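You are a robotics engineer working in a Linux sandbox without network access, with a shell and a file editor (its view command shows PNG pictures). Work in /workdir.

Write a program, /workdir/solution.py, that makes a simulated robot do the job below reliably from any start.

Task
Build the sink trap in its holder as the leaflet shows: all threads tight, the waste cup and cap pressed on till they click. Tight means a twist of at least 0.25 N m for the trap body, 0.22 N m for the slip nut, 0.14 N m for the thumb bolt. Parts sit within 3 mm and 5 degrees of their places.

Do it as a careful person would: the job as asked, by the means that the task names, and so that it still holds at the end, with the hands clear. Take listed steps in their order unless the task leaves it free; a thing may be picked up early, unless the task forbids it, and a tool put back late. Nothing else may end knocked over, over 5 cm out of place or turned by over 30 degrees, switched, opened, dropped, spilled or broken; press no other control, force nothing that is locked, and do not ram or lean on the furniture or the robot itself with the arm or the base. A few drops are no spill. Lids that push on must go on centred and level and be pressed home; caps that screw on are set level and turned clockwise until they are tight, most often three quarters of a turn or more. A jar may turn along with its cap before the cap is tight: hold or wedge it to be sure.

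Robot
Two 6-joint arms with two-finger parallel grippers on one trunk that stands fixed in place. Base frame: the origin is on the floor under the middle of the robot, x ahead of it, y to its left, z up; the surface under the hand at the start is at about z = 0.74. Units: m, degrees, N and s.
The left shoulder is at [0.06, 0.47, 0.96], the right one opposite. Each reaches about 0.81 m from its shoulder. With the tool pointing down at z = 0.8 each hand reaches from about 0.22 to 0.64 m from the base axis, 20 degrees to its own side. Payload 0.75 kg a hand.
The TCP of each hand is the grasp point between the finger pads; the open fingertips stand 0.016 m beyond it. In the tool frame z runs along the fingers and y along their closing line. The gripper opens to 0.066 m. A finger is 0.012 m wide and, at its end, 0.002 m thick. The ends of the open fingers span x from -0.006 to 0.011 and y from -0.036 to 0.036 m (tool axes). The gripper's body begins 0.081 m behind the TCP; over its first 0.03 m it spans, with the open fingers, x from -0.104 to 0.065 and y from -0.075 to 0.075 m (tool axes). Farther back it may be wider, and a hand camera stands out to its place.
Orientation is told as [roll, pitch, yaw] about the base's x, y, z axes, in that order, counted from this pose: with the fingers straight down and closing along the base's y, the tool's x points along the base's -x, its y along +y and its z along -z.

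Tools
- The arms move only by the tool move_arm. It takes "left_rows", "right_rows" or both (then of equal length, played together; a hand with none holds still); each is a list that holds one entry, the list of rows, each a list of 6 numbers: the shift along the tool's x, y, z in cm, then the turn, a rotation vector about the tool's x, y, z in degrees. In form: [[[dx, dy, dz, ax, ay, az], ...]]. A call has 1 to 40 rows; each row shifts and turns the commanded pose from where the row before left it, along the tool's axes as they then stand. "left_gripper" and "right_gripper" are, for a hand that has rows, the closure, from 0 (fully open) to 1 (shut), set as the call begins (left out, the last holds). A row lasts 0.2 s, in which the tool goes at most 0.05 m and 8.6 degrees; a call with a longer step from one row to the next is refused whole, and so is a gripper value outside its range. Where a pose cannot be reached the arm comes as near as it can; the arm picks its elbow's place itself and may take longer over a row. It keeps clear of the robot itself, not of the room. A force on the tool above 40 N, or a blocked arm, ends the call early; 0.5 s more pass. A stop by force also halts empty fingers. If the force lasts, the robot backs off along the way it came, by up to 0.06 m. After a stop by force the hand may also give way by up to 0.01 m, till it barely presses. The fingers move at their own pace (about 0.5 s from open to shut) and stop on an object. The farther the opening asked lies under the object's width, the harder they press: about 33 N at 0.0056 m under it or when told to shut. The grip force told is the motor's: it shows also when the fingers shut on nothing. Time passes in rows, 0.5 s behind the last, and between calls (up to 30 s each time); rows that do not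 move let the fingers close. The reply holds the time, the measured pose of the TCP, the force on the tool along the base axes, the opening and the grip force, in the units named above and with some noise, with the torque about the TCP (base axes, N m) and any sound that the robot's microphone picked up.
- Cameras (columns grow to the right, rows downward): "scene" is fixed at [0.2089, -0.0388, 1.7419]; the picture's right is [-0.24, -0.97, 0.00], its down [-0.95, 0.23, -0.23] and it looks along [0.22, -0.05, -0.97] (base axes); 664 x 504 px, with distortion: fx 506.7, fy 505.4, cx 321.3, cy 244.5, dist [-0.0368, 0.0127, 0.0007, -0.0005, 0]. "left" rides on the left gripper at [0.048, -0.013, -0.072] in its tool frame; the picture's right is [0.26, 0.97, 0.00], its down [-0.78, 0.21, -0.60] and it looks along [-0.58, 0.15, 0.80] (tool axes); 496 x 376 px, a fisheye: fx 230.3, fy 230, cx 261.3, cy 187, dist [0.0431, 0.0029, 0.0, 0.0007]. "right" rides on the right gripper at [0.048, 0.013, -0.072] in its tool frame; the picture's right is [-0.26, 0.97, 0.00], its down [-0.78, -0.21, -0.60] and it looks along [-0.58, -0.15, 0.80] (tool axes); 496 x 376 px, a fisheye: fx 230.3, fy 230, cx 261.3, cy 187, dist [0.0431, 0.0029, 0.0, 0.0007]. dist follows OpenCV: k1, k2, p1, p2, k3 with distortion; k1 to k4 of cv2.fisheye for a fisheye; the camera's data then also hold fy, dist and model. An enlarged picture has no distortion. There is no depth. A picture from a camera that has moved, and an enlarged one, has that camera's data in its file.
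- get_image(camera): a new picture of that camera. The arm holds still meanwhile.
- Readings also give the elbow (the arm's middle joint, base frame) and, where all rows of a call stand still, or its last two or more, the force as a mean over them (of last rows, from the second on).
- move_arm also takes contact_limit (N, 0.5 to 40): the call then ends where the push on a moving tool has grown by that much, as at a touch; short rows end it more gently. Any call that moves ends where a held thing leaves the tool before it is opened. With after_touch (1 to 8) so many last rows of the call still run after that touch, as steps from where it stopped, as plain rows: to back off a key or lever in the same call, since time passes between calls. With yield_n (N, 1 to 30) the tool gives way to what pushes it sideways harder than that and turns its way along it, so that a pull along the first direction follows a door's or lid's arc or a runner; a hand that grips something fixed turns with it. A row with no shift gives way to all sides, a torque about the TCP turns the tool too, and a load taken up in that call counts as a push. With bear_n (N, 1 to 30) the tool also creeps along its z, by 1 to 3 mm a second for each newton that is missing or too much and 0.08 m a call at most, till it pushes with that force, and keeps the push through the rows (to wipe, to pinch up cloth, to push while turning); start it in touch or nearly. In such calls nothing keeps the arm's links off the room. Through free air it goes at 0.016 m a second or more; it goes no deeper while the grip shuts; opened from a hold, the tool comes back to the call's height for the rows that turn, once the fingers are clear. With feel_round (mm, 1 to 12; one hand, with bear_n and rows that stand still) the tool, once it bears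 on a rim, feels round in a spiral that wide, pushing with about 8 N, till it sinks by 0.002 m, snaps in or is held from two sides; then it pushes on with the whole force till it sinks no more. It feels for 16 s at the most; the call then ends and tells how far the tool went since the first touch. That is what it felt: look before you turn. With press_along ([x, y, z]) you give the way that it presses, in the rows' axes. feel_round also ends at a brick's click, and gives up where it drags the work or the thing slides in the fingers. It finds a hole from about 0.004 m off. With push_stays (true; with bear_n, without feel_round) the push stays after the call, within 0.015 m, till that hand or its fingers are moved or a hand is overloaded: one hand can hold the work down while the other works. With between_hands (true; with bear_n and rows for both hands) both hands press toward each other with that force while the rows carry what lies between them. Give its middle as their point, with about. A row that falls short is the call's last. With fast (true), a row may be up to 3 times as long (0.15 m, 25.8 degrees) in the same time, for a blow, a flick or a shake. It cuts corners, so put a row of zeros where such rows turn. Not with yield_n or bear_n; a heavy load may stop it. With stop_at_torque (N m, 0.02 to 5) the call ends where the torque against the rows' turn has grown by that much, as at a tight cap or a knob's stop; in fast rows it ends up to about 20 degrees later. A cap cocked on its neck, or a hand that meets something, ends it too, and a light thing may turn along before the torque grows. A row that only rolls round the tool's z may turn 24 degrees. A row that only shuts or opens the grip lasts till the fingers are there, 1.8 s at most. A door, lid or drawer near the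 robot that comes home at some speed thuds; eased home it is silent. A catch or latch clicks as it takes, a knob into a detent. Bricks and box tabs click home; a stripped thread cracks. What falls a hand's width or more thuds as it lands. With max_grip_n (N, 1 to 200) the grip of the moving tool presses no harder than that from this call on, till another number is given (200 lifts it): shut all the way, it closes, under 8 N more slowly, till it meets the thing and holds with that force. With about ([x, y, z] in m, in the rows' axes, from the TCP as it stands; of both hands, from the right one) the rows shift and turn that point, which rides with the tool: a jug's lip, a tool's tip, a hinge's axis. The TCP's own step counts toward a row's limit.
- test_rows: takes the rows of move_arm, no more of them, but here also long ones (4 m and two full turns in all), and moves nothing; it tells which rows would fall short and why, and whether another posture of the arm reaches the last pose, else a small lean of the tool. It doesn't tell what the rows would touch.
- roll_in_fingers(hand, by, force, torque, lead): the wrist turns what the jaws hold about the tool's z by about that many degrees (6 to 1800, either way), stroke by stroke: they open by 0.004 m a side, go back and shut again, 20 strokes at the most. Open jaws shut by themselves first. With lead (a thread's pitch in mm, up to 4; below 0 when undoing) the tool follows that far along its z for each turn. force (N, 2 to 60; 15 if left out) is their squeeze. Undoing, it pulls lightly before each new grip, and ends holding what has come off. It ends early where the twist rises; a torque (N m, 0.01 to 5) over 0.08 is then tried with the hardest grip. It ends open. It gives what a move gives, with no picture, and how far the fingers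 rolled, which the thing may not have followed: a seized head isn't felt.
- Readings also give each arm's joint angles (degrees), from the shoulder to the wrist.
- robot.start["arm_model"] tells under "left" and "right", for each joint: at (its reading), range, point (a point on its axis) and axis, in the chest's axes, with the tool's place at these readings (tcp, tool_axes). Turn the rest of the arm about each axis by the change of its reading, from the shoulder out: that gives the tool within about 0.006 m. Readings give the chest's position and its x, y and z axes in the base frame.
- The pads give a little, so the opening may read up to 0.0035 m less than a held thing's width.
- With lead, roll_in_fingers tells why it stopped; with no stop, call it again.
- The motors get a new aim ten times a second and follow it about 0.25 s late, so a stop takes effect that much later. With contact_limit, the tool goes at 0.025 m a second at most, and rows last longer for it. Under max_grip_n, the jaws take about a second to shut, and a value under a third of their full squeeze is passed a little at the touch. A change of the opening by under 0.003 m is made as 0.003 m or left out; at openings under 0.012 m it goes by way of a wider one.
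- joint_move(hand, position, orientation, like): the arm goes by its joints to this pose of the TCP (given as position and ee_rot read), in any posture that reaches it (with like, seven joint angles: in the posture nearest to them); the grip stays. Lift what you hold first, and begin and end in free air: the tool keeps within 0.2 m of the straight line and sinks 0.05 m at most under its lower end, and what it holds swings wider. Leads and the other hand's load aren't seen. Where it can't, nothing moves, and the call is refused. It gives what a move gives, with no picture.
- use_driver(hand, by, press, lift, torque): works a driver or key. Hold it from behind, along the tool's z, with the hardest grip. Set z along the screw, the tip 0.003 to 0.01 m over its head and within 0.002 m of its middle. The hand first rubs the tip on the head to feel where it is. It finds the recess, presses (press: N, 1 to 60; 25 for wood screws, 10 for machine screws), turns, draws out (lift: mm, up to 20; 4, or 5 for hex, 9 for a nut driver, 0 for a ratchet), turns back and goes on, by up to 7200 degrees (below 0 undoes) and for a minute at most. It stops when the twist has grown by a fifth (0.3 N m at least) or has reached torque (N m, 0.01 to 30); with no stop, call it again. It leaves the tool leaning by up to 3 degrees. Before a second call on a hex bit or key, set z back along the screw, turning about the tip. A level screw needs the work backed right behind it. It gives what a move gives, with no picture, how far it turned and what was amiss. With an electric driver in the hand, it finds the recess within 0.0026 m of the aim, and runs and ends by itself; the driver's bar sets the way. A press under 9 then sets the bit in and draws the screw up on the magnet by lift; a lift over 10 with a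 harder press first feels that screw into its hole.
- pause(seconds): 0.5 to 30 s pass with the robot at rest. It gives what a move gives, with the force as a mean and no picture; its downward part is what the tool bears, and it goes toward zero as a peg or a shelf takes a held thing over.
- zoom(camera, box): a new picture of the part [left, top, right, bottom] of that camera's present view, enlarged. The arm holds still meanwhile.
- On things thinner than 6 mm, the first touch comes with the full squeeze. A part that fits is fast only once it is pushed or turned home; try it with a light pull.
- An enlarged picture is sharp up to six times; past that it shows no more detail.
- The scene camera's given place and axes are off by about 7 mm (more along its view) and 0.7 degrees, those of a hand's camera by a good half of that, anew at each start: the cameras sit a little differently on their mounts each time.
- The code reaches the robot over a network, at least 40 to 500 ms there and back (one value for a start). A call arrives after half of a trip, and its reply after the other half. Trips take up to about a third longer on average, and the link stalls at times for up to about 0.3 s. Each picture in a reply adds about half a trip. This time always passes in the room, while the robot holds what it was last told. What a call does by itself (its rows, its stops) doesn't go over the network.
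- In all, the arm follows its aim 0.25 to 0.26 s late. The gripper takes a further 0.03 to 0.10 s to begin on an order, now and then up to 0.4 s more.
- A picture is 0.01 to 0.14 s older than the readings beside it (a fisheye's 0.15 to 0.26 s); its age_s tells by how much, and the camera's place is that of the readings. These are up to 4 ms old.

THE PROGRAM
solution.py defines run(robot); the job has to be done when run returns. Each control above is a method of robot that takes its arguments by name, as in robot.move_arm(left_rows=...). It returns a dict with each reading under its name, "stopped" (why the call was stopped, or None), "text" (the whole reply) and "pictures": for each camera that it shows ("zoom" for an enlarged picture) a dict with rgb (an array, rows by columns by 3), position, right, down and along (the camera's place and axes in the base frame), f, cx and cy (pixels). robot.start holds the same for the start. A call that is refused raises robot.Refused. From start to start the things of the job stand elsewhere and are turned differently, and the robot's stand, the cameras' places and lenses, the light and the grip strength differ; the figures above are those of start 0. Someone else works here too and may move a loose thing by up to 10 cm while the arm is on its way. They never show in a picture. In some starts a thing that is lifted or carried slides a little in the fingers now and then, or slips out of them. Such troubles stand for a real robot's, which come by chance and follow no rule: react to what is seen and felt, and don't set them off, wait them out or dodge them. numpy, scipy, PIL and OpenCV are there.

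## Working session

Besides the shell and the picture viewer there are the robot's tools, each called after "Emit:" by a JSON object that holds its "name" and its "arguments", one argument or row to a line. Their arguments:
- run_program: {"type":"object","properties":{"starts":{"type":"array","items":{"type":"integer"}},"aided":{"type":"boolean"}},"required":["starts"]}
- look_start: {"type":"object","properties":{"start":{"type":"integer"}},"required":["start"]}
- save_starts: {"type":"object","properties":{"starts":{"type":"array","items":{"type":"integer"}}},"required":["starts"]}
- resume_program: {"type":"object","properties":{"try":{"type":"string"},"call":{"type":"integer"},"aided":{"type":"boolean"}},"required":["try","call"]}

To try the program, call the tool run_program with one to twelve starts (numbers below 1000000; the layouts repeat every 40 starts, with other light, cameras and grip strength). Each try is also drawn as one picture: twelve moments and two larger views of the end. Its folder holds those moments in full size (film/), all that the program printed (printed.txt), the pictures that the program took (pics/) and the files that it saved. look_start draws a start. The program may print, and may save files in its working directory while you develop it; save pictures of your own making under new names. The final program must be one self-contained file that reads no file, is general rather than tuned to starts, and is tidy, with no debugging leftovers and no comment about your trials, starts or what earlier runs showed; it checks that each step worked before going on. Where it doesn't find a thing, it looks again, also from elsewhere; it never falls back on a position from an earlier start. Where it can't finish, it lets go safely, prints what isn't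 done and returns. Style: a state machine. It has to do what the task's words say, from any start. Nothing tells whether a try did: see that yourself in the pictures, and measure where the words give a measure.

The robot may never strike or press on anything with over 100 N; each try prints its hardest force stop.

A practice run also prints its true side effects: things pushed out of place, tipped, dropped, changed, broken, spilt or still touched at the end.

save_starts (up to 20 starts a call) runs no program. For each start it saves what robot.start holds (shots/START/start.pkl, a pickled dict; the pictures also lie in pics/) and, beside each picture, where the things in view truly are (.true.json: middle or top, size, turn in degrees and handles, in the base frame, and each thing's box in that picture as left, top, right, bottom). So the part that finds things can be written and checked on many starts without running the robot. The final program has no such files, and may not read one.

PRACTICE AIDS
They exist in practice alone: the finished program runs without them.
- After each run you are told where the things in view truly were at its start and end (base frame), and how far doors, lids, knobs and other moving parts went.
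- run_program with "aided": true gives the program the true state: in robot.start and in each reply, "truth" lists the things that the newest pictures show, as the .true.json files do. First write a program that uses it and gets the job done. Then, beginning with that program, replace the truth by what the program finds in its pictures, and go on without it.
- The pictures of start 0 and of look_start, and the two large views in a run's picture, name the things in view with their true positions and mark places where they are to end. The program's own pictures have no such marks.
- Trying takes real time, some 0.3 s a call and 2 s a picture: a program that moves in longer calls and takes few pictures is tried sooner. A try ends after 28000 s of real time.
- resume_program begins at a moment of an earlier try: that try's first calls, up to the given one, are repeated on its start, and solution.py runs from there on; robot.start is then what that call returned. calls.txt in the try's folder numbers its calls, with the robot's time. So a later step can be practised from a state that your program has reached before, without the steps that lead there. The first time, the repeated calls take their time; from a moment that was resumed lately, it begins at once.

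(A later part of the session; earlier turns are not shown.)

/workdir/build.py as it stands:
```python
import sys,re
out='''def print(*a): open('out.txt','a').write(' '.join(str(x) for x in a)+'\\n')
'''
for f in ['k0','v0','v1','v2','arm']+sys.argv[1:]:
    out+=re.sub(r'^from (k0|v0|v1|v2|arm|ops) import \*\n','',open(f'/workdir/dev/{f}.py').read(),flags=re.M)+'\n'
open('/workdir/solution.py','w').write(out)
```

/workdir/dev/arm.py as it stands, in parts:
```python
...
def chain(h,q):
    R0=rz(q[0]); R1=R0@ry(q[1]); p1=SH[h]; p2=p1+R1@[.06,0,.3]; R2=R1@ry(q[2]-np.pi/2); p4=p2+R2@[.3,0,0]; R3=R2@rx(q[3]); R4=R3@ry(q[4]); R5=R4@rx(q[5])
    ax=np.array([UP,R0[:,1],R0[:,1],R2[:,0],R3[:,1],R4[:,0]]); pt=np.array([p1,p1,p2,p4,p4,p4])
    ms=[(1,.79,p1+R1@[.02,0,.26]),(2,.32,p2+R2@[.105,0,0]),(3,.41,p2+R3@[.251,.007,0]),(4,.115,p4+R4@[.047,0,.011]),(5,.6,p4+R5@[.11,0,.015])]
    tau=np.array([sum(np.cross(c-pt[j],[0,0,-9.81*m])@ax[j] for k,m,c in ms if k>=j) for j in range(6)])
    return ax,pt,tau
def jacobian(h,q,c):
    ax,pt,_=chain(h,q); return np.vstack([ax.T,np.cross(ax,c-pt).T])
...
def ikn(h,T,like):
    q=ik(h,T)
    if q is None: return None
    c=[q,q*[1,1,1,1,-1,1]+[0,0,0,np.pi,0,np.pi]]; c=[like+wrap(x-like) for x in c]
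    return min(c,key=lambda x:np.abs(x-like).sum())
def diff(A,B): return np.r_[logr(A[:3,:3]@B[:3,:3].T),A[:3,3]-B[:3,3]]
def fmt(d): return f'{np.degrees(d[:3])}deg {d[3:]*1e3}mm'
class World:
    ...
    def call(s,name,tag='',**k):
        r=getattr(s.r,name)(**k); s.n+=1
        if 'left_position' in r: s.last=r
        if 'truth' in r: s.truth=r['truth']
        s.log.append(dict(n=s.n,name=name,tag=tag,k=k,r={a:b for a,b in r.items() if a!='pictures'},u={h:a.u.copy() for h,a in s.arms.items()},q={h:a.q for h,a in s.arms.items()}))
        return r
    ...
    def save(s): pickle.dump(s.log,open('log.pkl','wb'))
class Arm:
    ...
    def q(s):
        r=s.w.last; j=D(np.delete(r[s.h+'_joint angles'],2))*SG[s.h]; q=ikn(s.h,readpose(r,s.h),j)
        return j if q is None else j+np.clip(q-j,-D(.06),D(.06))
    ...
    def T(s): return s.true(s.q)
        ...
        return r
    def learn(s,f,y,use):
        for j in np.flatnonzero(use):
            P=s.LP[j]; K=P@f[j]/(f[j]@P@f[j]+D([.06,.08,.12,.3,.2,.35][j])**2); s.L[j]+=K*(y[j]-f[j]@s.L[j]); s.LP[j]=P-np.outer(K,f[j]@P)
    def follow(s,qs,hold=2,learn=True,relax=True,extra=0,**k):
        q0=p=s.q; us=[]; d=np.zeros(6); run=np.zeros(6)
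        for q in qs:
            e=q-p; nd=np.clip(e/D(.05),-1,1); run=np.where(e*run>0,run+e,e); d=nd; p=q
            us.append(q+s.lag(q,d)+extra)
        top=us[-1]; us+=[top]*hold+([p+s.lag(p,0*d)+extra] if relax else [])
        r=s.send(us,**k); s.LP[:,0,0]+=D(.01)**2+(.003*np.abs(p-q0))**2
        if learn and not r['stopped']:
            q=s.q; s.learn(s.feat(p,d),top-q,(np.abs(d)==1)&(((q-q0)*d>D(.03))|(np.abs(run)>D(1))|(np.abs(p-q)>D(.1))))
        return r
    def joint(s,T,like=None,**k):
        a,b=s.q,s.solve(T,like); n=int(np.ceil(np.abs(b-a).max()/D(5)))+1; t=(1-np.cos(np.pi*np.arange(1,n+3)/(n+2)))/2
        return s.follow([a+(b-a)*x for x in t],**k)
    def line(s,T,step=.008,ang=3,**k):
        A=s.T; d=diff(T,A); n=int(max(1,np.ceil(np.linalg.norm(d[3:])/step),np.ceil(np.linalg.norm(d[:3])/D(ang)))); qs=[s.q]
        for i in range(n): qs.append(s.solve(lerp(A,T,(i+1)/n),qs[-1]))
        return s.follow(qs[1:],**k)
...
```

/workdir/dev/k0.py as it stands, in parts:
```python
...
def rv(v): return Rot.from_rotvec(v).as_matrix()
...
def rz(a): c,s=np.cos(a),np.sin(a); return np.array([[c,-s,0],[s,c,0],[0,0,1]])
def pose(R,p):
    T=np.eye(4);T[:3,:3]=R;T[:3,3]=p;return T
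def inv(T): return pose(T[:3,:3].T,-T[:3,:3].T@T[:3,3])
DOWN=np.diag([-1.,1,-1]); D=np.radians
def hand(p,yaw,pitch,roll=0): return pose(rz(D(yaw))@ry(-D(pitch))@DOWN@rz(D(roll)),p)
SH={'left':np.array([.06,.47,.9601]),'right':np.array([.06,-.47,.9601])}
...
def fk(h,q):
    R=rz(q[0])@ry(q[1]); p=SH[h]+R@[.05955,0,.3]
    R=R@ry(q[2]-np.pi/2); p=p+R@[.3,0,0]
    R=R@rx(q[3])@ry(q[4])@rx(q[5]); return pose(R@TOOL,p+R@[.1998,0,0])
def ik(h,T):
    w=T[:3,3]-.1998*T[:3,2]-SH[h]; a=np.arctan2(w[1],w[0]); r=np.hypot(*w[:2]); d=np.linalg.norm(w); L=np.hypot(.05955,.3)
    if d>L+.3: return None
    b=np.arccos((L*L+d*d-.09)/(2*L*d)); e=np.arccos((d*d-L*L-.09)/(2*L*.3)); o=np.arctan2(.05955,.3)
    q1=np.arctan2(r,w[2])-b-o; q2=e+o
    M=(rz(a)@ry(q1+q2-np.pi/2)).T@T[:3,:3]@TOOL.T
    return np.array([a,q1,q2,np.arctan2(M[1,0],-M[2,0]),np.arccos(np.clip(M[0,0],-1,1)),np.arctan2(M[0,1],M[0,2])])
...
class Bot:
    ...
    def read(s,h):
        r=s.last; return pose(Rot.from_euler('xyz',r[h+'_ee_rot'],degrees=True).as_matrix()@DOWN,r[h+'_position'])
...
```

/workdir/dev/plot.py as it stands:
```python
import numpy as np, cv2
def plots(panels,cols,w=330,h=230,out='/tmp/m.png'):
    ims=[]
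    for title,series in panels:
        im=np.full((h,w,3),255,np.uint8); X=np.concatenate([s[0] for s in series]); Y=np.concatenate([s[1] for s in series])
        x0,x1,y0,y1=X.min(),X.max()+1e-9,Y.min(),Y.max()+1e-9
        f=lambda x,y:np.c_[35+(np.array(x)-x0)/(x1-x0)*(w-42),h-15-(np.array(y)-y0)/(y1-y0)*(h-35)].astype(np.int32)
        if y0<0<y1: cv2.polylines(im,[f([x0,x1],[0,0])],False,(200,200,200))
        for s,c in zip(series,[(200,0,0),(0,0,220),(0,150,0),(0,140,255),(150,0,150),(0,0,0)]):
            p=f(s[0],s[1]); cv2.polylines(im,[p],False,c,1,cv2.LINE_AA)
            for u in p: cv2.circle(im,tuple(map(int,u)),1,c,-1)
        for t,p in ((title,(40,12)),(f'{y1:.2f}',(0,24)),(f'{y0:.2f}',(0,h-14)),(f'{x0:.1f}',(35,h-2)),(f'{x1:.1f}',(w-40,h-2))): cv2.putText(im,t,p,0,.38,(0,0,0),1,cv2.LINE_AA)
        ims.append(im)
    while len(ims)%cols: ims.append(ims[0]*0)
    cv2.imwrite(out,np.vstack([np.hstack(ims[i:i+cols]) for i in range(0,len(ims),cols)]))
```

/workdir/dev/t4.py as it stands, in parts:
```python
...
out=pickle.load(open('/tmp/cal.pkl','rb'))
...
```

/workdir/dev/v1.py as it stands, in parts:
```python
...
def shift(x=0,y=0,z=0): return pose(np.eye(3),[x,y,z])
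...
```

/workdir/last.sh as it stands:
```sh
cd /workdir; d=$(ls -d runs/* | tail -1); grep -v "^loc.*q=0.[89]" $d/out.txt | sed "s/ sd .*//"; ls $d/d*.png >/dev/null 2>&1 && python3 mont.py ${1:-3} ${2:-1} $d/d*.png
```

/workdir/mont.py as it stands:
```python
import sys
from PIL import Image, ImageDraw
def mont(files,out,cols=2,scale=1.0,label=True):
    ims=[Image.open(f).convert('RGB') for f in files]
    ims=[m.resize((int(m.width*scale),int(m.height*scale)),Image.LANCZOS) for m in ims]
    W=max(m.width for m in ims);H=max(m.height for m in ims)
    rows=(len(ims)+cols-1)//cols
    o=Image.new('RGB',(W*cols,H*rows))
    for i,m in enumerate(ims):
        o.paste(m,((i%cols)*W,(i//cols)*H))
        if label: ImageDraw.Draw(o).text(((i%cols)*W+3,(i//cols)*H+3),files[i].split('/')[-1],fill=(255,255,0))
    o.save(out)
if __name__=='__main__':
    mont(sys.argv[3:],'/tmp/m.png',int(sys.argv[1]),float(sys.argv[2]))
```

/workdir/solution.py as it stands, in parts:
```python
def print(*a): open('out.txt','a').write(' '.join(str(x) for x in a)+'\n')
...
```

View /tmp/m.png

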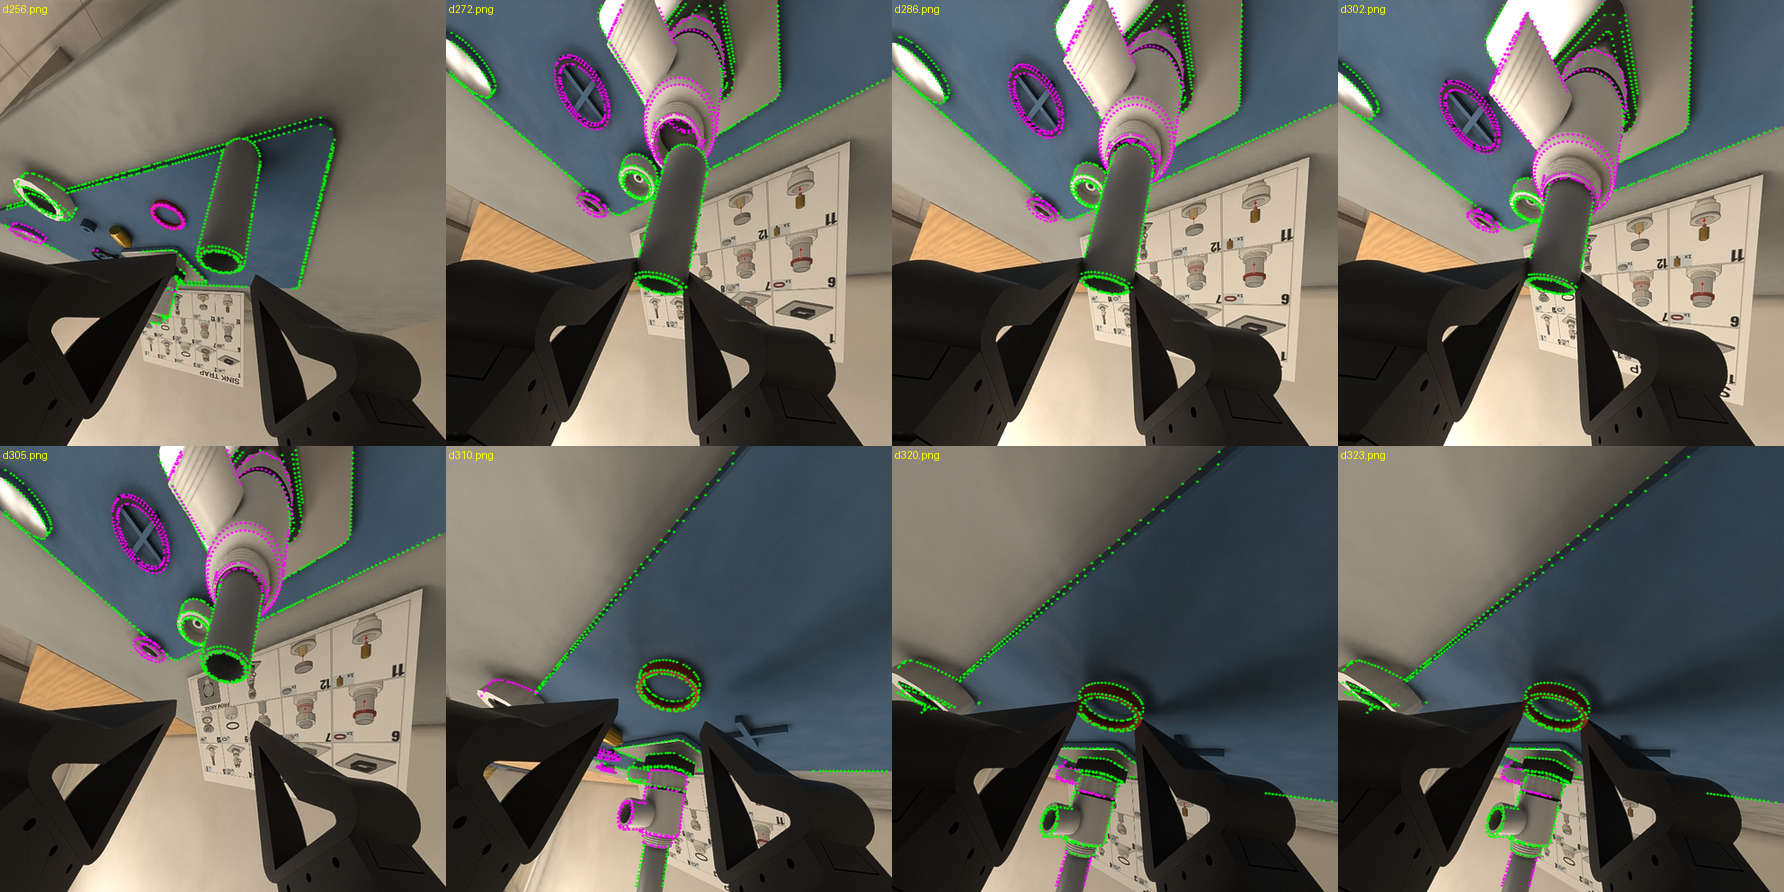

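```bash
cd /workdir/dev; cat > t12.py <<'EOF'
from arm import *
import sys
L=pickle.load(open(f'../runs/{sys.argv[1]}/log.pkl','rb')); h=sys.argv[4]
for e in L:
    if int(sys.argv[2])<=e['n']<=int(sys.argv[3]) and e['name']=='move_arm':
        r=e['r']; q=e['q'][h]; ex=[l for l in r['text'].split('\n') if not l.startswith(('clock','left_','right_','chest')) and 'allow a turn' not in l]
        print(e['n'],len(e['k'].get(h+'_rows',[[]])[0]),np.degrees(q).round(1),np.degrees(e['u'][h]-q),r[h+'_ft_force'],*ex)
EOF
python3 t12.py 018_start4 286 292 left;  python3 t12.py 018_start4 306 326 left
```

```text
287 4 [-47.   37.8  59.1  -0.   44.    0.1] [ 0.16 -0.83  0.34  0.05 -0.21 -0.07] [2.0, -1.6, 0.7]
288 4 [-47.   37.8  59.1  -0.1  44.5   0. ] [ 0.17 -0.89  0.3   0.05 -0.6   0.04] [1.2, -2.2, 0.3]
289 4 [-47.   37.8  59.5  -0.2  44.    0.1] [ 0.15 -0.84 -0.06  0.14 -0.17 -0.05] [4.0, -3.3, 1.3]
290 4 [-47.   37.8  59.4  -0.2  44.1   0. ] [ 0.19 -0.87  0.01  0.15 -0.19  0.05] [1.5, -0.9, -1.0]
291 4 [-47.   37.7  59.   -0.2  44.5   0. ] [ 0.19 -0.8   0.4   0.14 -0.61  0.06] [0.9, 0.3, -0.4]
292 4 [-47.   38.2  59.   -0.1  44.9   0.2] [ 0.16 -1.27  0.39  0.02 -0.97 -0.05] [-0.9, 0.7, -1.5]
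306 16 [-45.5   3.9 107.6   1.2  30.2  -0.4] [ 0.4   0.09 -0.06 -0.46 -0.5   0.72] [-2.7, 2.2, -1.3]
307 11 [-50.   24.6 111.4   0.6  10.9   0.9] [ 0.31 -0.27  0.04 -1.22 -0.91  1.58] [-0.5, 1.5, -2.3]
309 9 [-50.   30.9 111.9   4.9   3.7  -3.3] [ 0.24 -0.27  0.    2.54 -0.59 -2.32] [1.7, -1.0, -0.2]
311 5 [-49.9  32.5 111.9  10.9   2.2  -8.7] [  0.18  -0.26   0.    12.12  -0.67 -12.44] [-0.5, -0.6, -0.6]
312 4 [-50.1  33.6 111.5  10.4   0.9  -8.7] [  0.42  -0.27   0.29 -74.51  -0.54  74.79] [0.5, -0.5, -0.6]
313 4 [-50.1  33.8 111.5   6.9   0.5 -10.3] [   0.43   -0.41    0.31 -101.46   -0.14  101.67] [0.0, 0.6, -0.2]
314 5 [-50.1  33.7 111.6   5.6   0.3 -11.7] [   0.5    -0.34    0.32 -135.91    0.06  136.41] [-0.7, 1.0, -0.5]
315 6 [-50.1  33.7 111.6   7.9   0.3 -12.5] [   0.48   -0.31    0.29 -174.12    0.13  174.  ] [-0.3, 1.3, -1.2]
316 6 [-49.8  33.7 111.5  10.9   0.9 -14.1] [   0.17   -0.3     0.41 -214.11   -0.34  213.95] [-1.1, 1.8, 0.3]
317 5 [-49.8  33.6 111.6  11.2   0.9 -13.8] [   0.18   -0.29    0.38 -253.45   -0.33  253.26] [-0.9, 1.5, -0.3]
318 8 [-49.7  33.6 111.5  11.2   1.  -13.7] [   0.15   -0.28    0.45 -253.45   -0.5   253.16] [0.1, 1.2, -0.6]
319 10 [-49.4  33.3 111.5  12.7   0.8 -18. ] [  -0.     -7.3     0.33 -230.76    7.02  228.92] [0.7, -1.5, -2.5] left hand out of reach, approached as far as the arm can: row 1 (row 1: the arm can't take that pose from this posture; short by 0.008 m and 2.0 degrees)
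321 11 [-49.3  33.2 111.5  14.8   0.7 -20.3] [   0.27  -21.31   -4.47 -237.59   24.33  233.87] [2.5, -2.7, -2.7] left hand out of reach, approached as far as the arm can: row 1 (row 1: the arm can't take that pose from this posture; short by 0.019 m and 5.0 degrees)
322 29 [-49.5  33.2 111.6  16.1   1.  -21.7] [   2.82   -2.7   -63.16 -238.05   59.63  241.59] [2.3, -2.4, -2.6] left hand out of reach, approached as far as the arm can: row 1 (row 1: the arm can't take that pose from this posture; short by 0.042 m and 7.0 degrees)
324 39 [ -49.6   57.1   54.    90.3   40.9 -110.6] [   3.25  -22.57  -49.46 -317.57   43.24  333.71] [-5.6, 6.1, 2.0]
325 39 [ -50.6   55.2   64.   140.8   34.7 -175.2] [   5.04  -25.9   -62.15 -368.15   56.11  424.09] [5.3, -5.8, -2.6] left hand out of reach, approached as far as the arm can: row 5 (row 5: joint 6 at its end (1 is at the shoulder); short by 0.011 m and 4.0 degrees)
326 40 [ -50.7   55.    64.1  140.5   34.8 -175.3] [   6.04  -30.97  -68.07 -443.31   62.92  515.65] [4.3, -3.3, -3.0] left hand out of reach, approached as far as the arm can: row 1 (row 1: joint 6 at its end (1 is at the shoulder); short by 0.016 m and 8.0 degrees)
```

```bash
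cd /workdir
cat > dev/x12.py <<'EOF'
def run(robot):
    w=World(robot); a=w.arms['right']; a.joint(hand([.55,-.5,1.0],0,10)); w.call('pause',seconds=30); w.call('pause',seconds=30)
    def mv(rows,tag): w.call('move_arm',tag,right_rows=[[[float(x) for x in r] for r in rows]]); return fk('right',a.q)
    Z=[0]*6; R=lambda x:[0,0,0,0,0,x]; Y=lambda x:[0,x,0,0,0,0]
    tests=[('r.1',lambda s:[R(.1*s)]),('r.3',lambda s:[R(.3*s)]),('r1',lambda s:[R(s)]),('r5',lambda s:[R(5*s)]),('outback',lambda s:[R(2),R(-2)]),('r2+tiny',lambda s:[R(2*s),R(.01*s)]),('20x.1',lambda s:[R(.1*s)]*20),('y5',lambda s:[Y(.5*s)]),('y30',lambda s:[Y(3*s)])]
    for name,f in tests:
        A=[];B=[]
        for i in range(10):
            A.append(mv(f((-1)**i)+[Z]*5,name)); B.append(mv([Z]*10,'z'))
        sd=lambda X:np.sqrt(np.mean([np.var([diff(T,X[k]) for T in X[k::2]],0,ddof=1) for k in(0,1)],0))
        print(name,fmt(sd(A)),'| after zero',fmt(sd(B)))
    r=w.last; A=[]
    for i in range(8):
        w.call('joint_move',hand='right',position=[.55,-.5+.02*(i%2),1.0],orientation=[0,-10,0]); A.append(fk('right',a.q))
    print('joint_move',fmt(sd(A)),A[-1][:3,3],w.last['clock']-r['clock'],w.last['text'][-300:]); w.save()
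EOF
python3 build.py ops x12
```

```text
(no output)
```

Emit:
{"name": "run_program", "arguments": {
  "starts": [0]
}}

```text
start 0: the program ran to its end; ended at 512 s after 191 calls; force stops 0; side effects: none; picture: runs/019_start0/film.png
truly, at the start (base frame, m): sediment cup middle [0.553, 0.01, 0.776], turned -90.0 degrees; sealing ring middle [0.458, 0.01, 0.757], turned -90.0 degrees; dip tube middle [0.344, -0.081, 0.795], turned 86.0 degrees; red washer middle [0.345, -0.011, 0.751], turned -49.0 degrees; sealing ring middle [0.458, -0.24, 0.757], turned -90.0 degrees; waste strainer middle [0.533, -0.368, 0.756], turned 129.0 degrees; trap body middle [0.526, 0.102, 0.776], turned 51.0 degrees; slip nut middle [0.34, -0.161, 0.758], turned 0.0 degrees; waste cup middle [0.553, -0.24, 0.768], turned -90.0 degrees; thumb bolt middle [0.318, 0.16, 0.75], turned 129.0 degrees; waste cap middle [0.363, -0.291, 0.755], turned 10.0 degrees; blue work board middle [0.468, -0.115, 0.751], turned -90.0 degrees; trap holder middle [0.503, -0.115, 0.762], turned -90.0 degrees
truly, at the end (base frame, m): sediment cup middle [0.553, 0.01, 0.776], turned -90.0 degrees; sealing ring middle [0.458, 0.01, 0.757], turned -90.0 degrees; dip tube middle [0.344, -0.081, 0.795], turned 86.0 degrees; red washer middle [0.345, -0.011, 0.751], turned -49.0 degrees; sealing ring middle [0.458, -0.24, 0.757], turned -90.0 degrees; waste strainer middle [0.533, -0.368, 0.756], turned 129.0 degrees; trap body middle [0.526, 0.102, 0.776], turned 51.0 degrees; slip nut middle [0.34, -0.161, 0.758], turned 0.0 degrees; waste cup middle [0.553, -0.24, 0.768], turned -90.0 degrees; thumb bolt middle [0.318, 0.16, 0.75], turned 129.0 degrees; waste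 cap middle [0.363, -0.291, 0.755], turned 10.0 degrees; blue work board middle [0.468, -0.115, 0.751], turned -90.0 degrees; trap holder middle [0.503, -0.115, 0.762], turned -90.0 degrees; sink trap leaflet middle [0.76, -0.15, 0.873], turned -90.0 degrees
```

```bash
sh /workdir/last.sh
```

```text
r.1 [0.   0.03 0.  ]deg [0.19 0.29 0.7 ]mm | after zero [0.   0.01 0.  ]deg [0.14 0.3  0.5 ]mm
r.3 [0.   0.01 0.  ]deg [0.15 0.14 0.36]mm | after zero [0.   0.02 0.  ]deg [0.13 0.14 0.3 ]mm
r1 [0.1  0.12 0.13]deg [0.35 0.23 0.4 ]mm | after zero [0.09 0.08 0.13]deg [0.24 0.23 0.5 ]mm
r5 [0.09 0.07 0.09]deg [0.35 0.49 0.27]mm | after zero [0.11 0.05 0.08]deg [0.25 0.47 0.42]mm
outback [0.07 0.07 0.1 ]deg [0.16 0.27 0.19]mm | after zero [0.08 0.06 0.11]deg [0.14 0.19 0.21]mm
r2+tiny [0.08 0.06 0.21]deg [0.23 0.12 0.33]mm | after zero [0.07 0.08 0.21]deg [0.26 0.12 0.49]mm
20x.1 [0.06 0.1  0.15]deg [0.34 0.2  0.6 ]mm | after zero [0.04 0.07 0.11]deg [0.26 0.09 0.67]mm
y5 [0.03 0.08 0.01]deg [0.31 0.47 0.48]mm | after zero [0.03 0.09 0.02]deg [0.35 0.48 0.57]mm
y30 [0.03 0.13 0.01]deg [0.36 1.06 1.07]mm | after zero [0.03 0.16 0.01]deg [0.47 1.11 1.13]mm
joint_move [0.08 0.18 0.01]deg [0.38 0.23 1.05]mm [ 0.55 -0.48  0.99] 6.900000000000034 orce: [1.1, 0.1, 0.8]
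right_ft_torque: [0.04, 0.04, -0.01]
right_width: 0.0659
right_grip_force: 0.1
right_joint angles: [-1.5, 20.1, 0.0, 75.5, 0.4, 75.2, -1.5]
right_elbow: [0.2191, -0.474, 1.2211]
chest position: [-0.0, -0.0, 0.9601]
chest axes: [[1.0, 0.0, 0.0], [0.0, 1.0, 0.0], [0.0, 0.0, 1.0]]
```

```bash
cd /workdir/dev; cat > t13.py <<'EOF'
from arm import *
import sys
L=pickle.load(open(f'../runs/{sys.argv[1]}/log.pkl','rb')); h=sys.argv[4]; pq=None
for e in L:
    if e['name']=='move_arm' and h+'_rows' in e['k']:
        r=e['r']; q=e['q'][h]; row=np.array(e['k'][h+'_rows'][0][-1]); top=ikn(h,fk(h,e['u'][h])@inv(pose(rv(D(row[3:])),row[:3]/100)),q)
        if int(sys.argv[2])<=e['n']<=int(sys.argv[3]): print(e['n'],len(e['k'][h+'_rows'][0]),'dq',np.degrees(q-pq)[[0,1,2,4]],'top-q',np.degrees(top-q)[[0,1,2,4]],'mid-q',np.degrees(e['u'][h]-q)[[0,1,2,4]],'tau/K',np.degrees(-jacobian(h,q,fk(h,q)[:3,3]).T@np.r_[r[h+'_ft_torque'],r[h+'_ft_force']]/[145,190,270,30,130,15])[[0,1,2,4]])
        pq=q
EOF
python3 t13.py 018_start4 271 292 left; python3 t13.py 017_start4 204 217 left; python3 -c "
import pickle,numpy as np
for f in ['013_start4/mark_c','017_start4/mark_g6','018_start4/mark_h']: print(np.degrees(pickle.load(open('../runs/'+f+'.pkl','rb'))['arms']['left']['L']).T.round(2))"
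```

```text
271 20 dq [  5.6   48.02 -66.91  14.04] top-q [ 0.25  0.4   0.07 -0.72] mid-q [ 0.11 -0.85  0.68 -0.96] tau/K [0.12 0.18 0.26 0.33]
273 5 dq [-0.14 -0.09  1.62 -1.57] top-q [ 0.01 -0.17  1.04 -1.22] mid-q [ 0.16 -0.73  0.43 -0.98] tau/K [ 0.19 -0.39 -0.26 -0.23]
274 4 dq [-0.03  0.12 -0.2  -0.1 ] top-q [ 0.16  0.41 -0.05 -1.2 ] mid-q [ 0.19 -0.85  0.56 -0.95] tau/K [-0.   -0.34 -0.36 -0.43]
275 4 dq [ 0.01 -0.02  0.    0.1 ] top-q [ 0.24 -1.    1.16 -1.34] mid-q [ 0.18 -0.83  0.58 -1.1 ] tau/K [ 0.11 -0.39 -0.41 -0.47]
276 4 dq [ 0.    0.01  0.08 -0.2 ] top-q [ 0.22 -0.49  1.08 -1.2 ] mid-q [ 0.18 -0.84  0.49 -0.95] tau/K [-0.01 -0.11 -0.03 -0.02]
277 4 dq [ 0.04 -0.01 -0.   -0.3 ] top-q [ 0.18 -0.66  0.06 -0.92] mid-q [ 0.13 -0.83  0.5  -0.67] tau/K [0.02 0.06 0.25 0.37]
278 4 dq [-0.01  0.    0.02  0.2 ] top-q [ 0.06 -0.49  0.06 -0.61] mid-q [ 0.15 -0.83  0.48 -0.86] tau/K [-0.13 -0.32 -0.29 -0.31]
280 5 dq [ 0.01  0.26  1.64 -1.54] top-q [ 0.22  0.58  0.38 -0.83] mid-q [ 0.18 -0.67 -0.23 -0.58] tau/K [-0.03 -0.23 -0.17 -0.17]
281 4 dq [-0.02  0.13 -0.86  0.45] top-q [ 0.24  0.51 -0.17 -0.77] mid-q [ 0.2  -0.74  0.44 -1.01] tau/K [-0.02 -0.26 -0.26 -0.32]
282 4 dq [ 0.06  0.39  0.   -0.1 ] top-q [ 0.26  0.04  1.06 -1.18] mid-q [ 0.14 -1.12  0.46 -0.93] tau/K [-0.09 -0.01  0.05  0.05]
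283 4 dq [ 0.05 -0.06  0.42 -0.81] top-q [ 0.03 -2.31  0.66 -0.39] mid-q [ 0.09 -1.06  0.06 -0.14] tau/K [-0.14  0.25  0.38  0.48]
284 4 dq [-0.02 -0.19 -0.55  0.59] top-q [-0.04 -2.19 -0.04 -0.43] mid-q [ 0.11 -0.93  0.56 -0.68] tau/K [-0.13  0.11  0.25  0.32]
285 4 dq [-0.08 -0.03  0.35 -0.09] top-q [ 0.04 -2.18  0.84 -0.34] mid-q [ 0.19 -0.92  0.24 -0.59] tau/K [-0.06 -0.41 -0.22 -0.15]
287 4 dq [-0.   -0.08 -0.1  -0.4 ] top-q [ 0.17 -1.91 -0.25  0.04] mid-q [ 0.16 -0.83  0.34 -0.21] tau/K [-0.1   0.14  0.17  0.22]
288 4 dq [-0.01  0.06  0.04  0.43] top-q [ 0.18 -0.06  0.32 -0.36] mid-q [ 0.17 -0.89  0.3  -0.6 ] tau/K [0.16 0.05 0.12 0.17]
289 4 dq [ 0.02 -0.05  0.36 -0.43] top-q [ 0.17 -1.63 -0.52  0.08] mid-q [ 0.15 -0.84 -0.06 -0.17] tau/K [-0.17  0.22  0.31  0.39]
290 4 dq [-0.05  0.03 -0.07  0.06] top-q [ 0.14 -0.33 -0.59  0.06] mid-q [ 0.19 -0.87  0.01 -0.19] tau/K [-0.13 -0.19 -0.01  0.08]
291 4 dq [ 0.   -0.07 -0.43  0.44] top-q [ 0.28 -1.03 -0.2  -0.35] mid-q [ 0.19 -0.8   0.4  -0.61] tau/K [-0.22 -0.06 -0.    0.04]
292 4 dq [0.04 0.46 0.03 0.37] top-q [ 0.25 -0.01  0.99 -0.88] mid-q [ 0.16 -1.27  0.39 -0.97] tau/K [ 0.04 -0.33 -0.2  -0.21]
204 20 dq [-17.33  -0.32   0.22   0.08] top-q [-0.05 -0.16  1.64 -0.95] mid-q [ 0.11 -1.46  2.28 -1.17] tau/K [-0.53 -0.3  -0.31 -0.65]
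206 4 dq [ 0.11  0.06  0.64 -0.38] top-q [ 0.19 -3.12  2.88 -1.36] mid-q [ 0.05 -1.82  2.25 -1.14] tau/K [-0.49 -0.35 -0.32 -0.62]
207 4 dq [-0.13 -0.36  1.16 -0.52] top-q [ 0.02 -2.85  1.86 -0.87] mid-q [ 0.18 -1.54  1.21 -0.65] tau/K [0.39 0.37 0.38 0.76]
208 4 dq [ 0.15 -0.1   0.6  -0.3 ] top-q [ 0.21 -2.78  0.65 -0.12] mid-q [ 0.06 -1.46  0.61 -0.34] tau/K [0.42 0.18 0.33 0.8 ]
209 5 dq [-0.06 -0.1   0.1  -0.08] top-q [ 0.11 -1.36  0.51 -0.26] mid-q [ 0.11 -1.36  0.51 -0.26] tau/K [0.51 0.5  0.43 0.79]
210 27 dq [17.4   1.4  -3.3   1.58] top-q [ 0.29 -0.58  3.06 -1.59] mid-q [ 0.29 -0.58  3.06 -1.59] tau/K [ 0.5   0.68 -0.02 -0.82]
211 9 dq [-0.06  0.08 -0.19  0.14] top-q [ 0.17 -1.49  1.4  -0.89] mid-q [ 0.17 -1.49  1.4  -0.89] tau/K [-0.03 -0.01 -0.01 -0.03]
212 3 dq [ 0.02 -0.03  0.07 -0.02] top-q [ 0.15 -1.46  1.33 -0.87] mid-q [ 0.15 -1.46  1.33 -0.87] tau/K [0.09 0.02 0.03 0.08]
213 20 dq [-17.4   -0.81   1.72  -0.82] top-q [-0.04 -0.68  1.56 -0.88] mid-q [ 0.12 -2.    2.21 -1.11] tau/K [-0.04  0.05  0.16  0.43]
215 4 dq [ 0.17 -0.03  0.6  -0.5 ] top-q [ 0.22 -3.37  2.74 -1.1 ] mid-q [ 0.06 -2.06  2.1  -0.87] tau/K [-0.23 -0.37 -0.25 -0.39]
216 4 dq [-0.13 -0.2   0.4  -0.1 ] top-q [ 0.02 -3.25  2.44 -1.  ] mid-q [ 0.17 -1.94  1.79 -0.78] tau/K [0.38 0.31 0.32 0.66]
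217 4 dq [ 0.16 -0.42  1.75 -0.78] top-q [ 0.19 -2.88  0.73  0.01] mid-q [ 0.03 -1.56  0.08 -0.  ] tau/K [ 0.04 -0.34 -0.17 -0.12]
[[ 0.04  0.54  0.28  0.27 -0.46 -0.04]
 [ 0.   -0.17  0.02  0.38 -0.02  0.  ]
 [ 0.16  1.35  0.45  0.19  0.19  0.1 ]]
[[ 0.1   0.66  1.11  0.45 -0.8  -0.46]
 [ 0.   -0.23  0.05  0.52  0.08  0.  ]
 [ 0.15  1.32  0.64  0.28  0.22  0.22]]
[[ 0.16  1.38  0.02  0.26 -0.39 -0.11]
 [ 0.   -0.27  0.07  0.54 -0.46  0.  ]
 [ 0.15  1.26  0.6   0.36  0.26  0.27]]
```

```bash
cd /workdir; python3 - <<'EOF'
s=open('dev/arm.py').read()
s=s.replace("    def learn(s,f,y,use):","""    def sync(s,T):
        s.w.call('joint_move',hand=s.h,position=[float(x) for x in T[:3,3]],orientation=[float(x) for x in Rot.from_matrix(T[:3,:3]@DOWN.T).as_euler('xyz',degrees=True)]); s.cmd=T; s.u=ikn(s.h,T,s.q)
    def learn(s,f,y,use):""")
s=s.replace("q=s.q; s.learn(","q=s.q; s.w.log[-1].update(p=p,q0=q0,top=top,d=d,run=run); s.learn(")
open('dev/arm.py','w').write(s)
EOF
cat > dev/x13.py <<'EOF'
def run(robot):
    w=World(robot); g=np.random.default_rng(int(robot.start['left_position'][0]*1e4)%1000+int(robot.start['pictures']['scene']['f']))
    try:
        for h,sg in (('left',1),('right',-1)): w.arms[h].sync(hand([.42,.45*sg,1.0],0,10))
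        for h,sg in (('left',1),('right',-1)):
            a=w.arms[h]; i=0
            while i<12:
                az=-sg*g.uniform(-5,25); d=g.uniform(.42,.62); p=SH[h]+rz(D(az))@[d,0,0]; p[2]=g.uniform(.93,1.0) ; T=hand(p,az+g.uniform(-50,50),g.uniform(10,50)); q=ik(h,T)
                if q is None or p[0]>.6 or q[4]<D(18) or q[2]<D(45) or abs(q[3])>2.6 or abs(q[5])>2.6: continue
                i+=1; a.joint(T)
                for T2 in (T,shift(0,0,-.015)@T):
                    e=[]
                    for k in range(3): 
                        if k or T2 is not T: a.line(T2,tag='fine')
                        e.append(diff(a.T,T2))
                    print(h,i,np.linalg.norm(np.array(e)[:,3:],axis=1)*1e3)
            print(np.degrees(a.L).T); a.joint(hand([.42,.45*sg,1.0],0,10))
    finally: w.save()
EOF
python3 build.py ops x13
```

```text
(no output)
```

Emit:
{"name": "run_program", "arguments": {
  "starts": [4,5,11]
}}

```text
start 4: the program ran to its end; ended at 303 s after 148 calls; force stops 0; side effects: none; picture: runs/020_start4/film.png
truly, at the start (base frame, m): sediment cup middle [0.553, 0.11, 0.776], turned -90.0 degrees; sealing ring middle [0.458, 0.11, 0.757], turned -90.0 degrees; dip tube middle [0.338, 0.184, 0.795], turned -66.0 degrees; red washer middle [0.377, 0.082, 0.751], turned 8.0 degrees; sealing ring middle [0.458, -0.14, 0.757], turned -90.0 degrees; waste strainer middle [0.554, -0.291, 0.754], turned 92.0 degrees; trap body middle [0.538, 0.205, 0.782], turned -90.0 degrees; slip nut middle [0.324, -0.06, 0.757], turned -32.0 degrees; waste cup middle [0.553, -0.14, 0.768], turned -90.0 degrees; thumb bolt middle [0.402, -0.028, 0.758], turned 80.0 degrees; waste cap middle [0.372, -0.243, 0.755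], turned -166.0 degrees; blue work board middle [0.468, -0.015, 0.751], turned -90.0 degrees; trap holder middle [0.503, -0.015, 0.762], turned -90.0 degrees
truly, at the end (base frame, m): sediment cup middle [0.553, 0.11, 0.776], turned -90.0 degrees; sealing ring middle [0.458, 0.11, 0.757], turned -90.0 degrees; dip tube middle [0.338, 0.184, 0.795], turned -66.0 degrees; red washer middle [0.377, 0.082, 0.751], turned 8.0 degrees; sealing ring middle [0.458, -0.14, 0.757], turned -90.0 degrees; waste strainer middle [0.554, -0.291, 0.754], turned 92.0 degrees; trap body middle [0.538, 0.205, 0.782], turned -90.0 degrees; slip nut middle [0.324, -0.06, 0.757], turned -32.0 degrees; waste cup middle [0.553, -0.14, 0.768], turned -90.0 degrees; thumb bolt middle [0.402, -0.028, 0.758], turned 80.0 degrees; waste cap middle [0.372, -0.243, 0.755], turned -166.0 degrees

start 5: the program ran to its end; ended at 307 s after 148 calls; force stops 0; side effects: none; picture: runs/020_start5/film.png
truly, at the start (base frame, m): sediment cup middle [0.553, 0.11, 0.776], turned -90.0 degrees; sealing ring middle [0.458, 0.11, 0.757], turned -90.0 degrees; dip tube middle [0.459, 0.206, 0.795], turned 100.0 degrees; red washer middle [0.332, 0.241, 0.749], turned 121.0 degrees; sealing ring middle [0.458, -0.14, 0.757], turned -90.0 degrees; waste strainer middle [0.542, -0.261, 0.756], turned -112.0 degrees; trap body middle [0.628, 0.263, 0.768], turned 17.0 degrees; slip nut middle [0.313, -0.171, 0.755], turned -21.0 degrees; waste cup middle [0.568, -0.138, 0.768], turned 134.0 degrees; thumb bolt middle [0.431, 0.265, 0.75], turned 29.0 degrees; waste cap middle [0.384, -0.092, 0.755], turned -15.0 degrees; blue work board middle [0.468, -0.015, 0.751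], turned -90.0 degrees; trap holder middle [0.503, -0.015, 0.762], turned -90.0 degrees
truly, at the end (base frame, m): sediment cup middle [0.553, 0.11, 0.776], turned -90.0 degrees; sealing ring middle [0.458, 0.11, 0.757], turned -90.0 degrees; dip tube middle [0.459, 0.206, 0.795], turned 100.0 degrees; red washer middle [0.332, 0.241, 0.749], turned 121.0 degrees; sealing ring middle [0.458, -0.14, 0.757], turned -90.0 degrees; waste strainer middle [0.542, -0.261, 0.756], turned -112.0 degrees; trap body middle [0.628, 0.263, 0.768], turned 17.0 degrees; slip nut middle [0.313, -0.171, 0.755], turned -21.0 degrees; waste cup middle [0.568, -0.138, 0.768], turned 134.0 degrees; thumb bolt middle [0.431, 0.265, 0.75], turned 29.0 degrees; waste cap middle [0.384, -0.092, 0.755], turned -15.0 degrees

start 11: the program ran to its end; ended at 288 s after 148 calls; force stops 0; side effects: none; picture: runs/020_start11/film.png
truly, at the start (base frame, m): sediment cup middle [0.553, 0.16, 0.776], turned -90.0 degrees; sealing ring middle [0.458, 0.16, 0.757], turned -90.0 degrees; dip tube middle [0.347, 0.121, 0.795], turned 69.0 degrees; red washer middle [0.326, -0.103, 0.751], turned -47.0 degrees; sealing ring middle [0.458, -0.09, 0.757], turned -90.0 degrees; waste strainer middle [0.553, -0.18, 0.756], turned -90.0 degrees; trap body middle [0.53, 0.281, 0.776], turned 1.0 degrees; slip nut middle [0.379, -0.02, 0.758], turned -59.0 degrees; waste cup middle [0.535, -0.086, 0.768], turned -11.0 degrees; thumb bolt middle [0.457, -0.183, 0.758], turned 46.0 degrees; waste cap middle [0.334, -0.231, 0.753], turned 20.0 degrees; blue work board middle [0.468, 0.035, 0.751], turned -90.0 degrees; trap holder middle [0.503, 0.035, 0.762], turned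 -90.0 degrees
truly, at the end (base frame, m): sediment cup middle [0.553, 0.16, 0.776], turned -90.0 degrees; sealing ring middle [0.458, 0.16, 0.757], turned -90.0 degrees; dip tube middle [0.347, 0.121, 0.795], turned 69.0 degrees; red washer middle [0.326, -0.103, 0.751], turned -47.0 degrees; sealing ring middle [0.458, -0.09, 0.757], turned -90.0 degrees; waste strainer middle [0.553, -0.18, 0.756], turned -90.0 degrees; trap body middle [0.53, 0.281, 0.776], turned 1.0 degrees; slip nut middle [0.379, -0.02, 0.758], turned -59.0 degrees; waste cup middle [0.535, -0.086, 0.768], turned -11.0 degrees; thumb bolt middle [0.457, -0.183, 0.758], turned 46.0 degrees; waste cap middle [0.334, -0.231, 0.753], turned 20.0 degrees
```

```bash
cd /workdir/dev; cat > t14.py <<'EOF'
from arm import *
import glob,sys,re
from plot import plots
P=[]
for f in sorted(glob.glob(f'../runs/{sys.argv[1]}_*')):
  L=pickle.load(open(f+'/log.pkl','rb'))
  E=np.array([[float(x) for x in re.findall(r'[\d.]+',l.split('[')[1])] for l in open(f+'/out.txt') if l[0] in 'lr']); print(f,'err big',np.median(E[::2],0),'down',np.median(E[1::2],0))
  for h in SH:
    R=[e for e in L if 'top' in e and h+'_rows' in e['k']]; p,q0,top,d,run=[np.array([e[k] for e in R]) for k in('p','q0','top','d','run')]; q=np.array([e['q'][h] for e in R]); g=np.array([chain(h,x)[2] for x in q]); o=[]
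    for j in range(6):
        k=(np.abs(d[:,j])==1)&((q-q0)[:,j]*d[:,j]>D(.08)); A=np.c_[np.ones(len(q)),g[:,j]*(j in(1,2,3,4)),d[:,j]][k]; y=np.degrees(top-q)[k,j]; x=np.linalg.lstsq(A,y,rcond=None)[0]; o.append(np.r_[x,(y-A@x).std()])
        if f.endswith('start4') and h=='left': P.append((f'j{j}',[(g[k,j][A[:,2]==s] if j in(1,2,3,4) else np.flatnonzero(k)[A[:,2]==s],y[A[:,2]==s]) for s in(1,-1)]))
    print(h,*[x for x in o])
plots(P,3,440,230)
EOF
python3 t14.py 020
```

```text
../runs/020_start11 err big [2.04 1.58 1.16] down [1.33 1.06 1.09]
left [0.21 0.   0.17 0.43] [-0.66 -0.08  0.91  0.12] [ 1.04 -0.41  0.37  0.22] [-0.14 -0.36  0.18  0.64] [-0.04  0.17  0.22  0.24] [0.17 0.   0.19 0.9 ]
right [-0.03  0.    0.13  0.09] [-0.8  -0.06  1.    0.13] [ 0.23 -0.12  0.31  0.2 ] [-0.1  -0.9   0.13  0.24] [-0.08 -0.59  0.12  0.16] [0.19 0.   0.05 0.33]
../runs/020_start4 err big [1.98 1.37 0.97] down [1.56 1.32 1.14]
left [0.04 0.   0.16 0.09] [-0.73 -0.09  1.07  0.16] [-1.1   0.21  0.43  0.23] [-0.06 -0.71  0.16  0.14] [ 0.11 -0.49  0.14  0.16] [0.08 0.   0.09 0.17]
right [0.03 0.   0.1  0.14] [-0.21 -0.15  1.01  0.19] [ 2.42 -0.82  0.4   0.2 ] [-0.02 -0.4   0.07  0.15] [-0.19  0.18  0.11  0.15] [0.02 0.   0.05 0.25]
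../runs/020_start5 err big [1.27 1.04 1.04] down [1.12 0.58 0.71]
left [0.01 0.   0.09 0.07] [-0.33 -0.14  0.96  0.11] [-2.73  0.7   0.33  0.12] [-0.04 -0.82  0.23  0.28] [-0.09 -0.35  0.12  0.15] [-0.08  0.    0.2   0.35]
right [-0.04  0.    0.16  0.08] [-0.13 -0.17  1.07  0.12] [-0.16 -0.06  0.34  0.15] [ 0.05 -0.46  0.29  0.26] [ 0.05 -0.53  0.09  0.13] [-0.12  0.    0.15  0.31]
```

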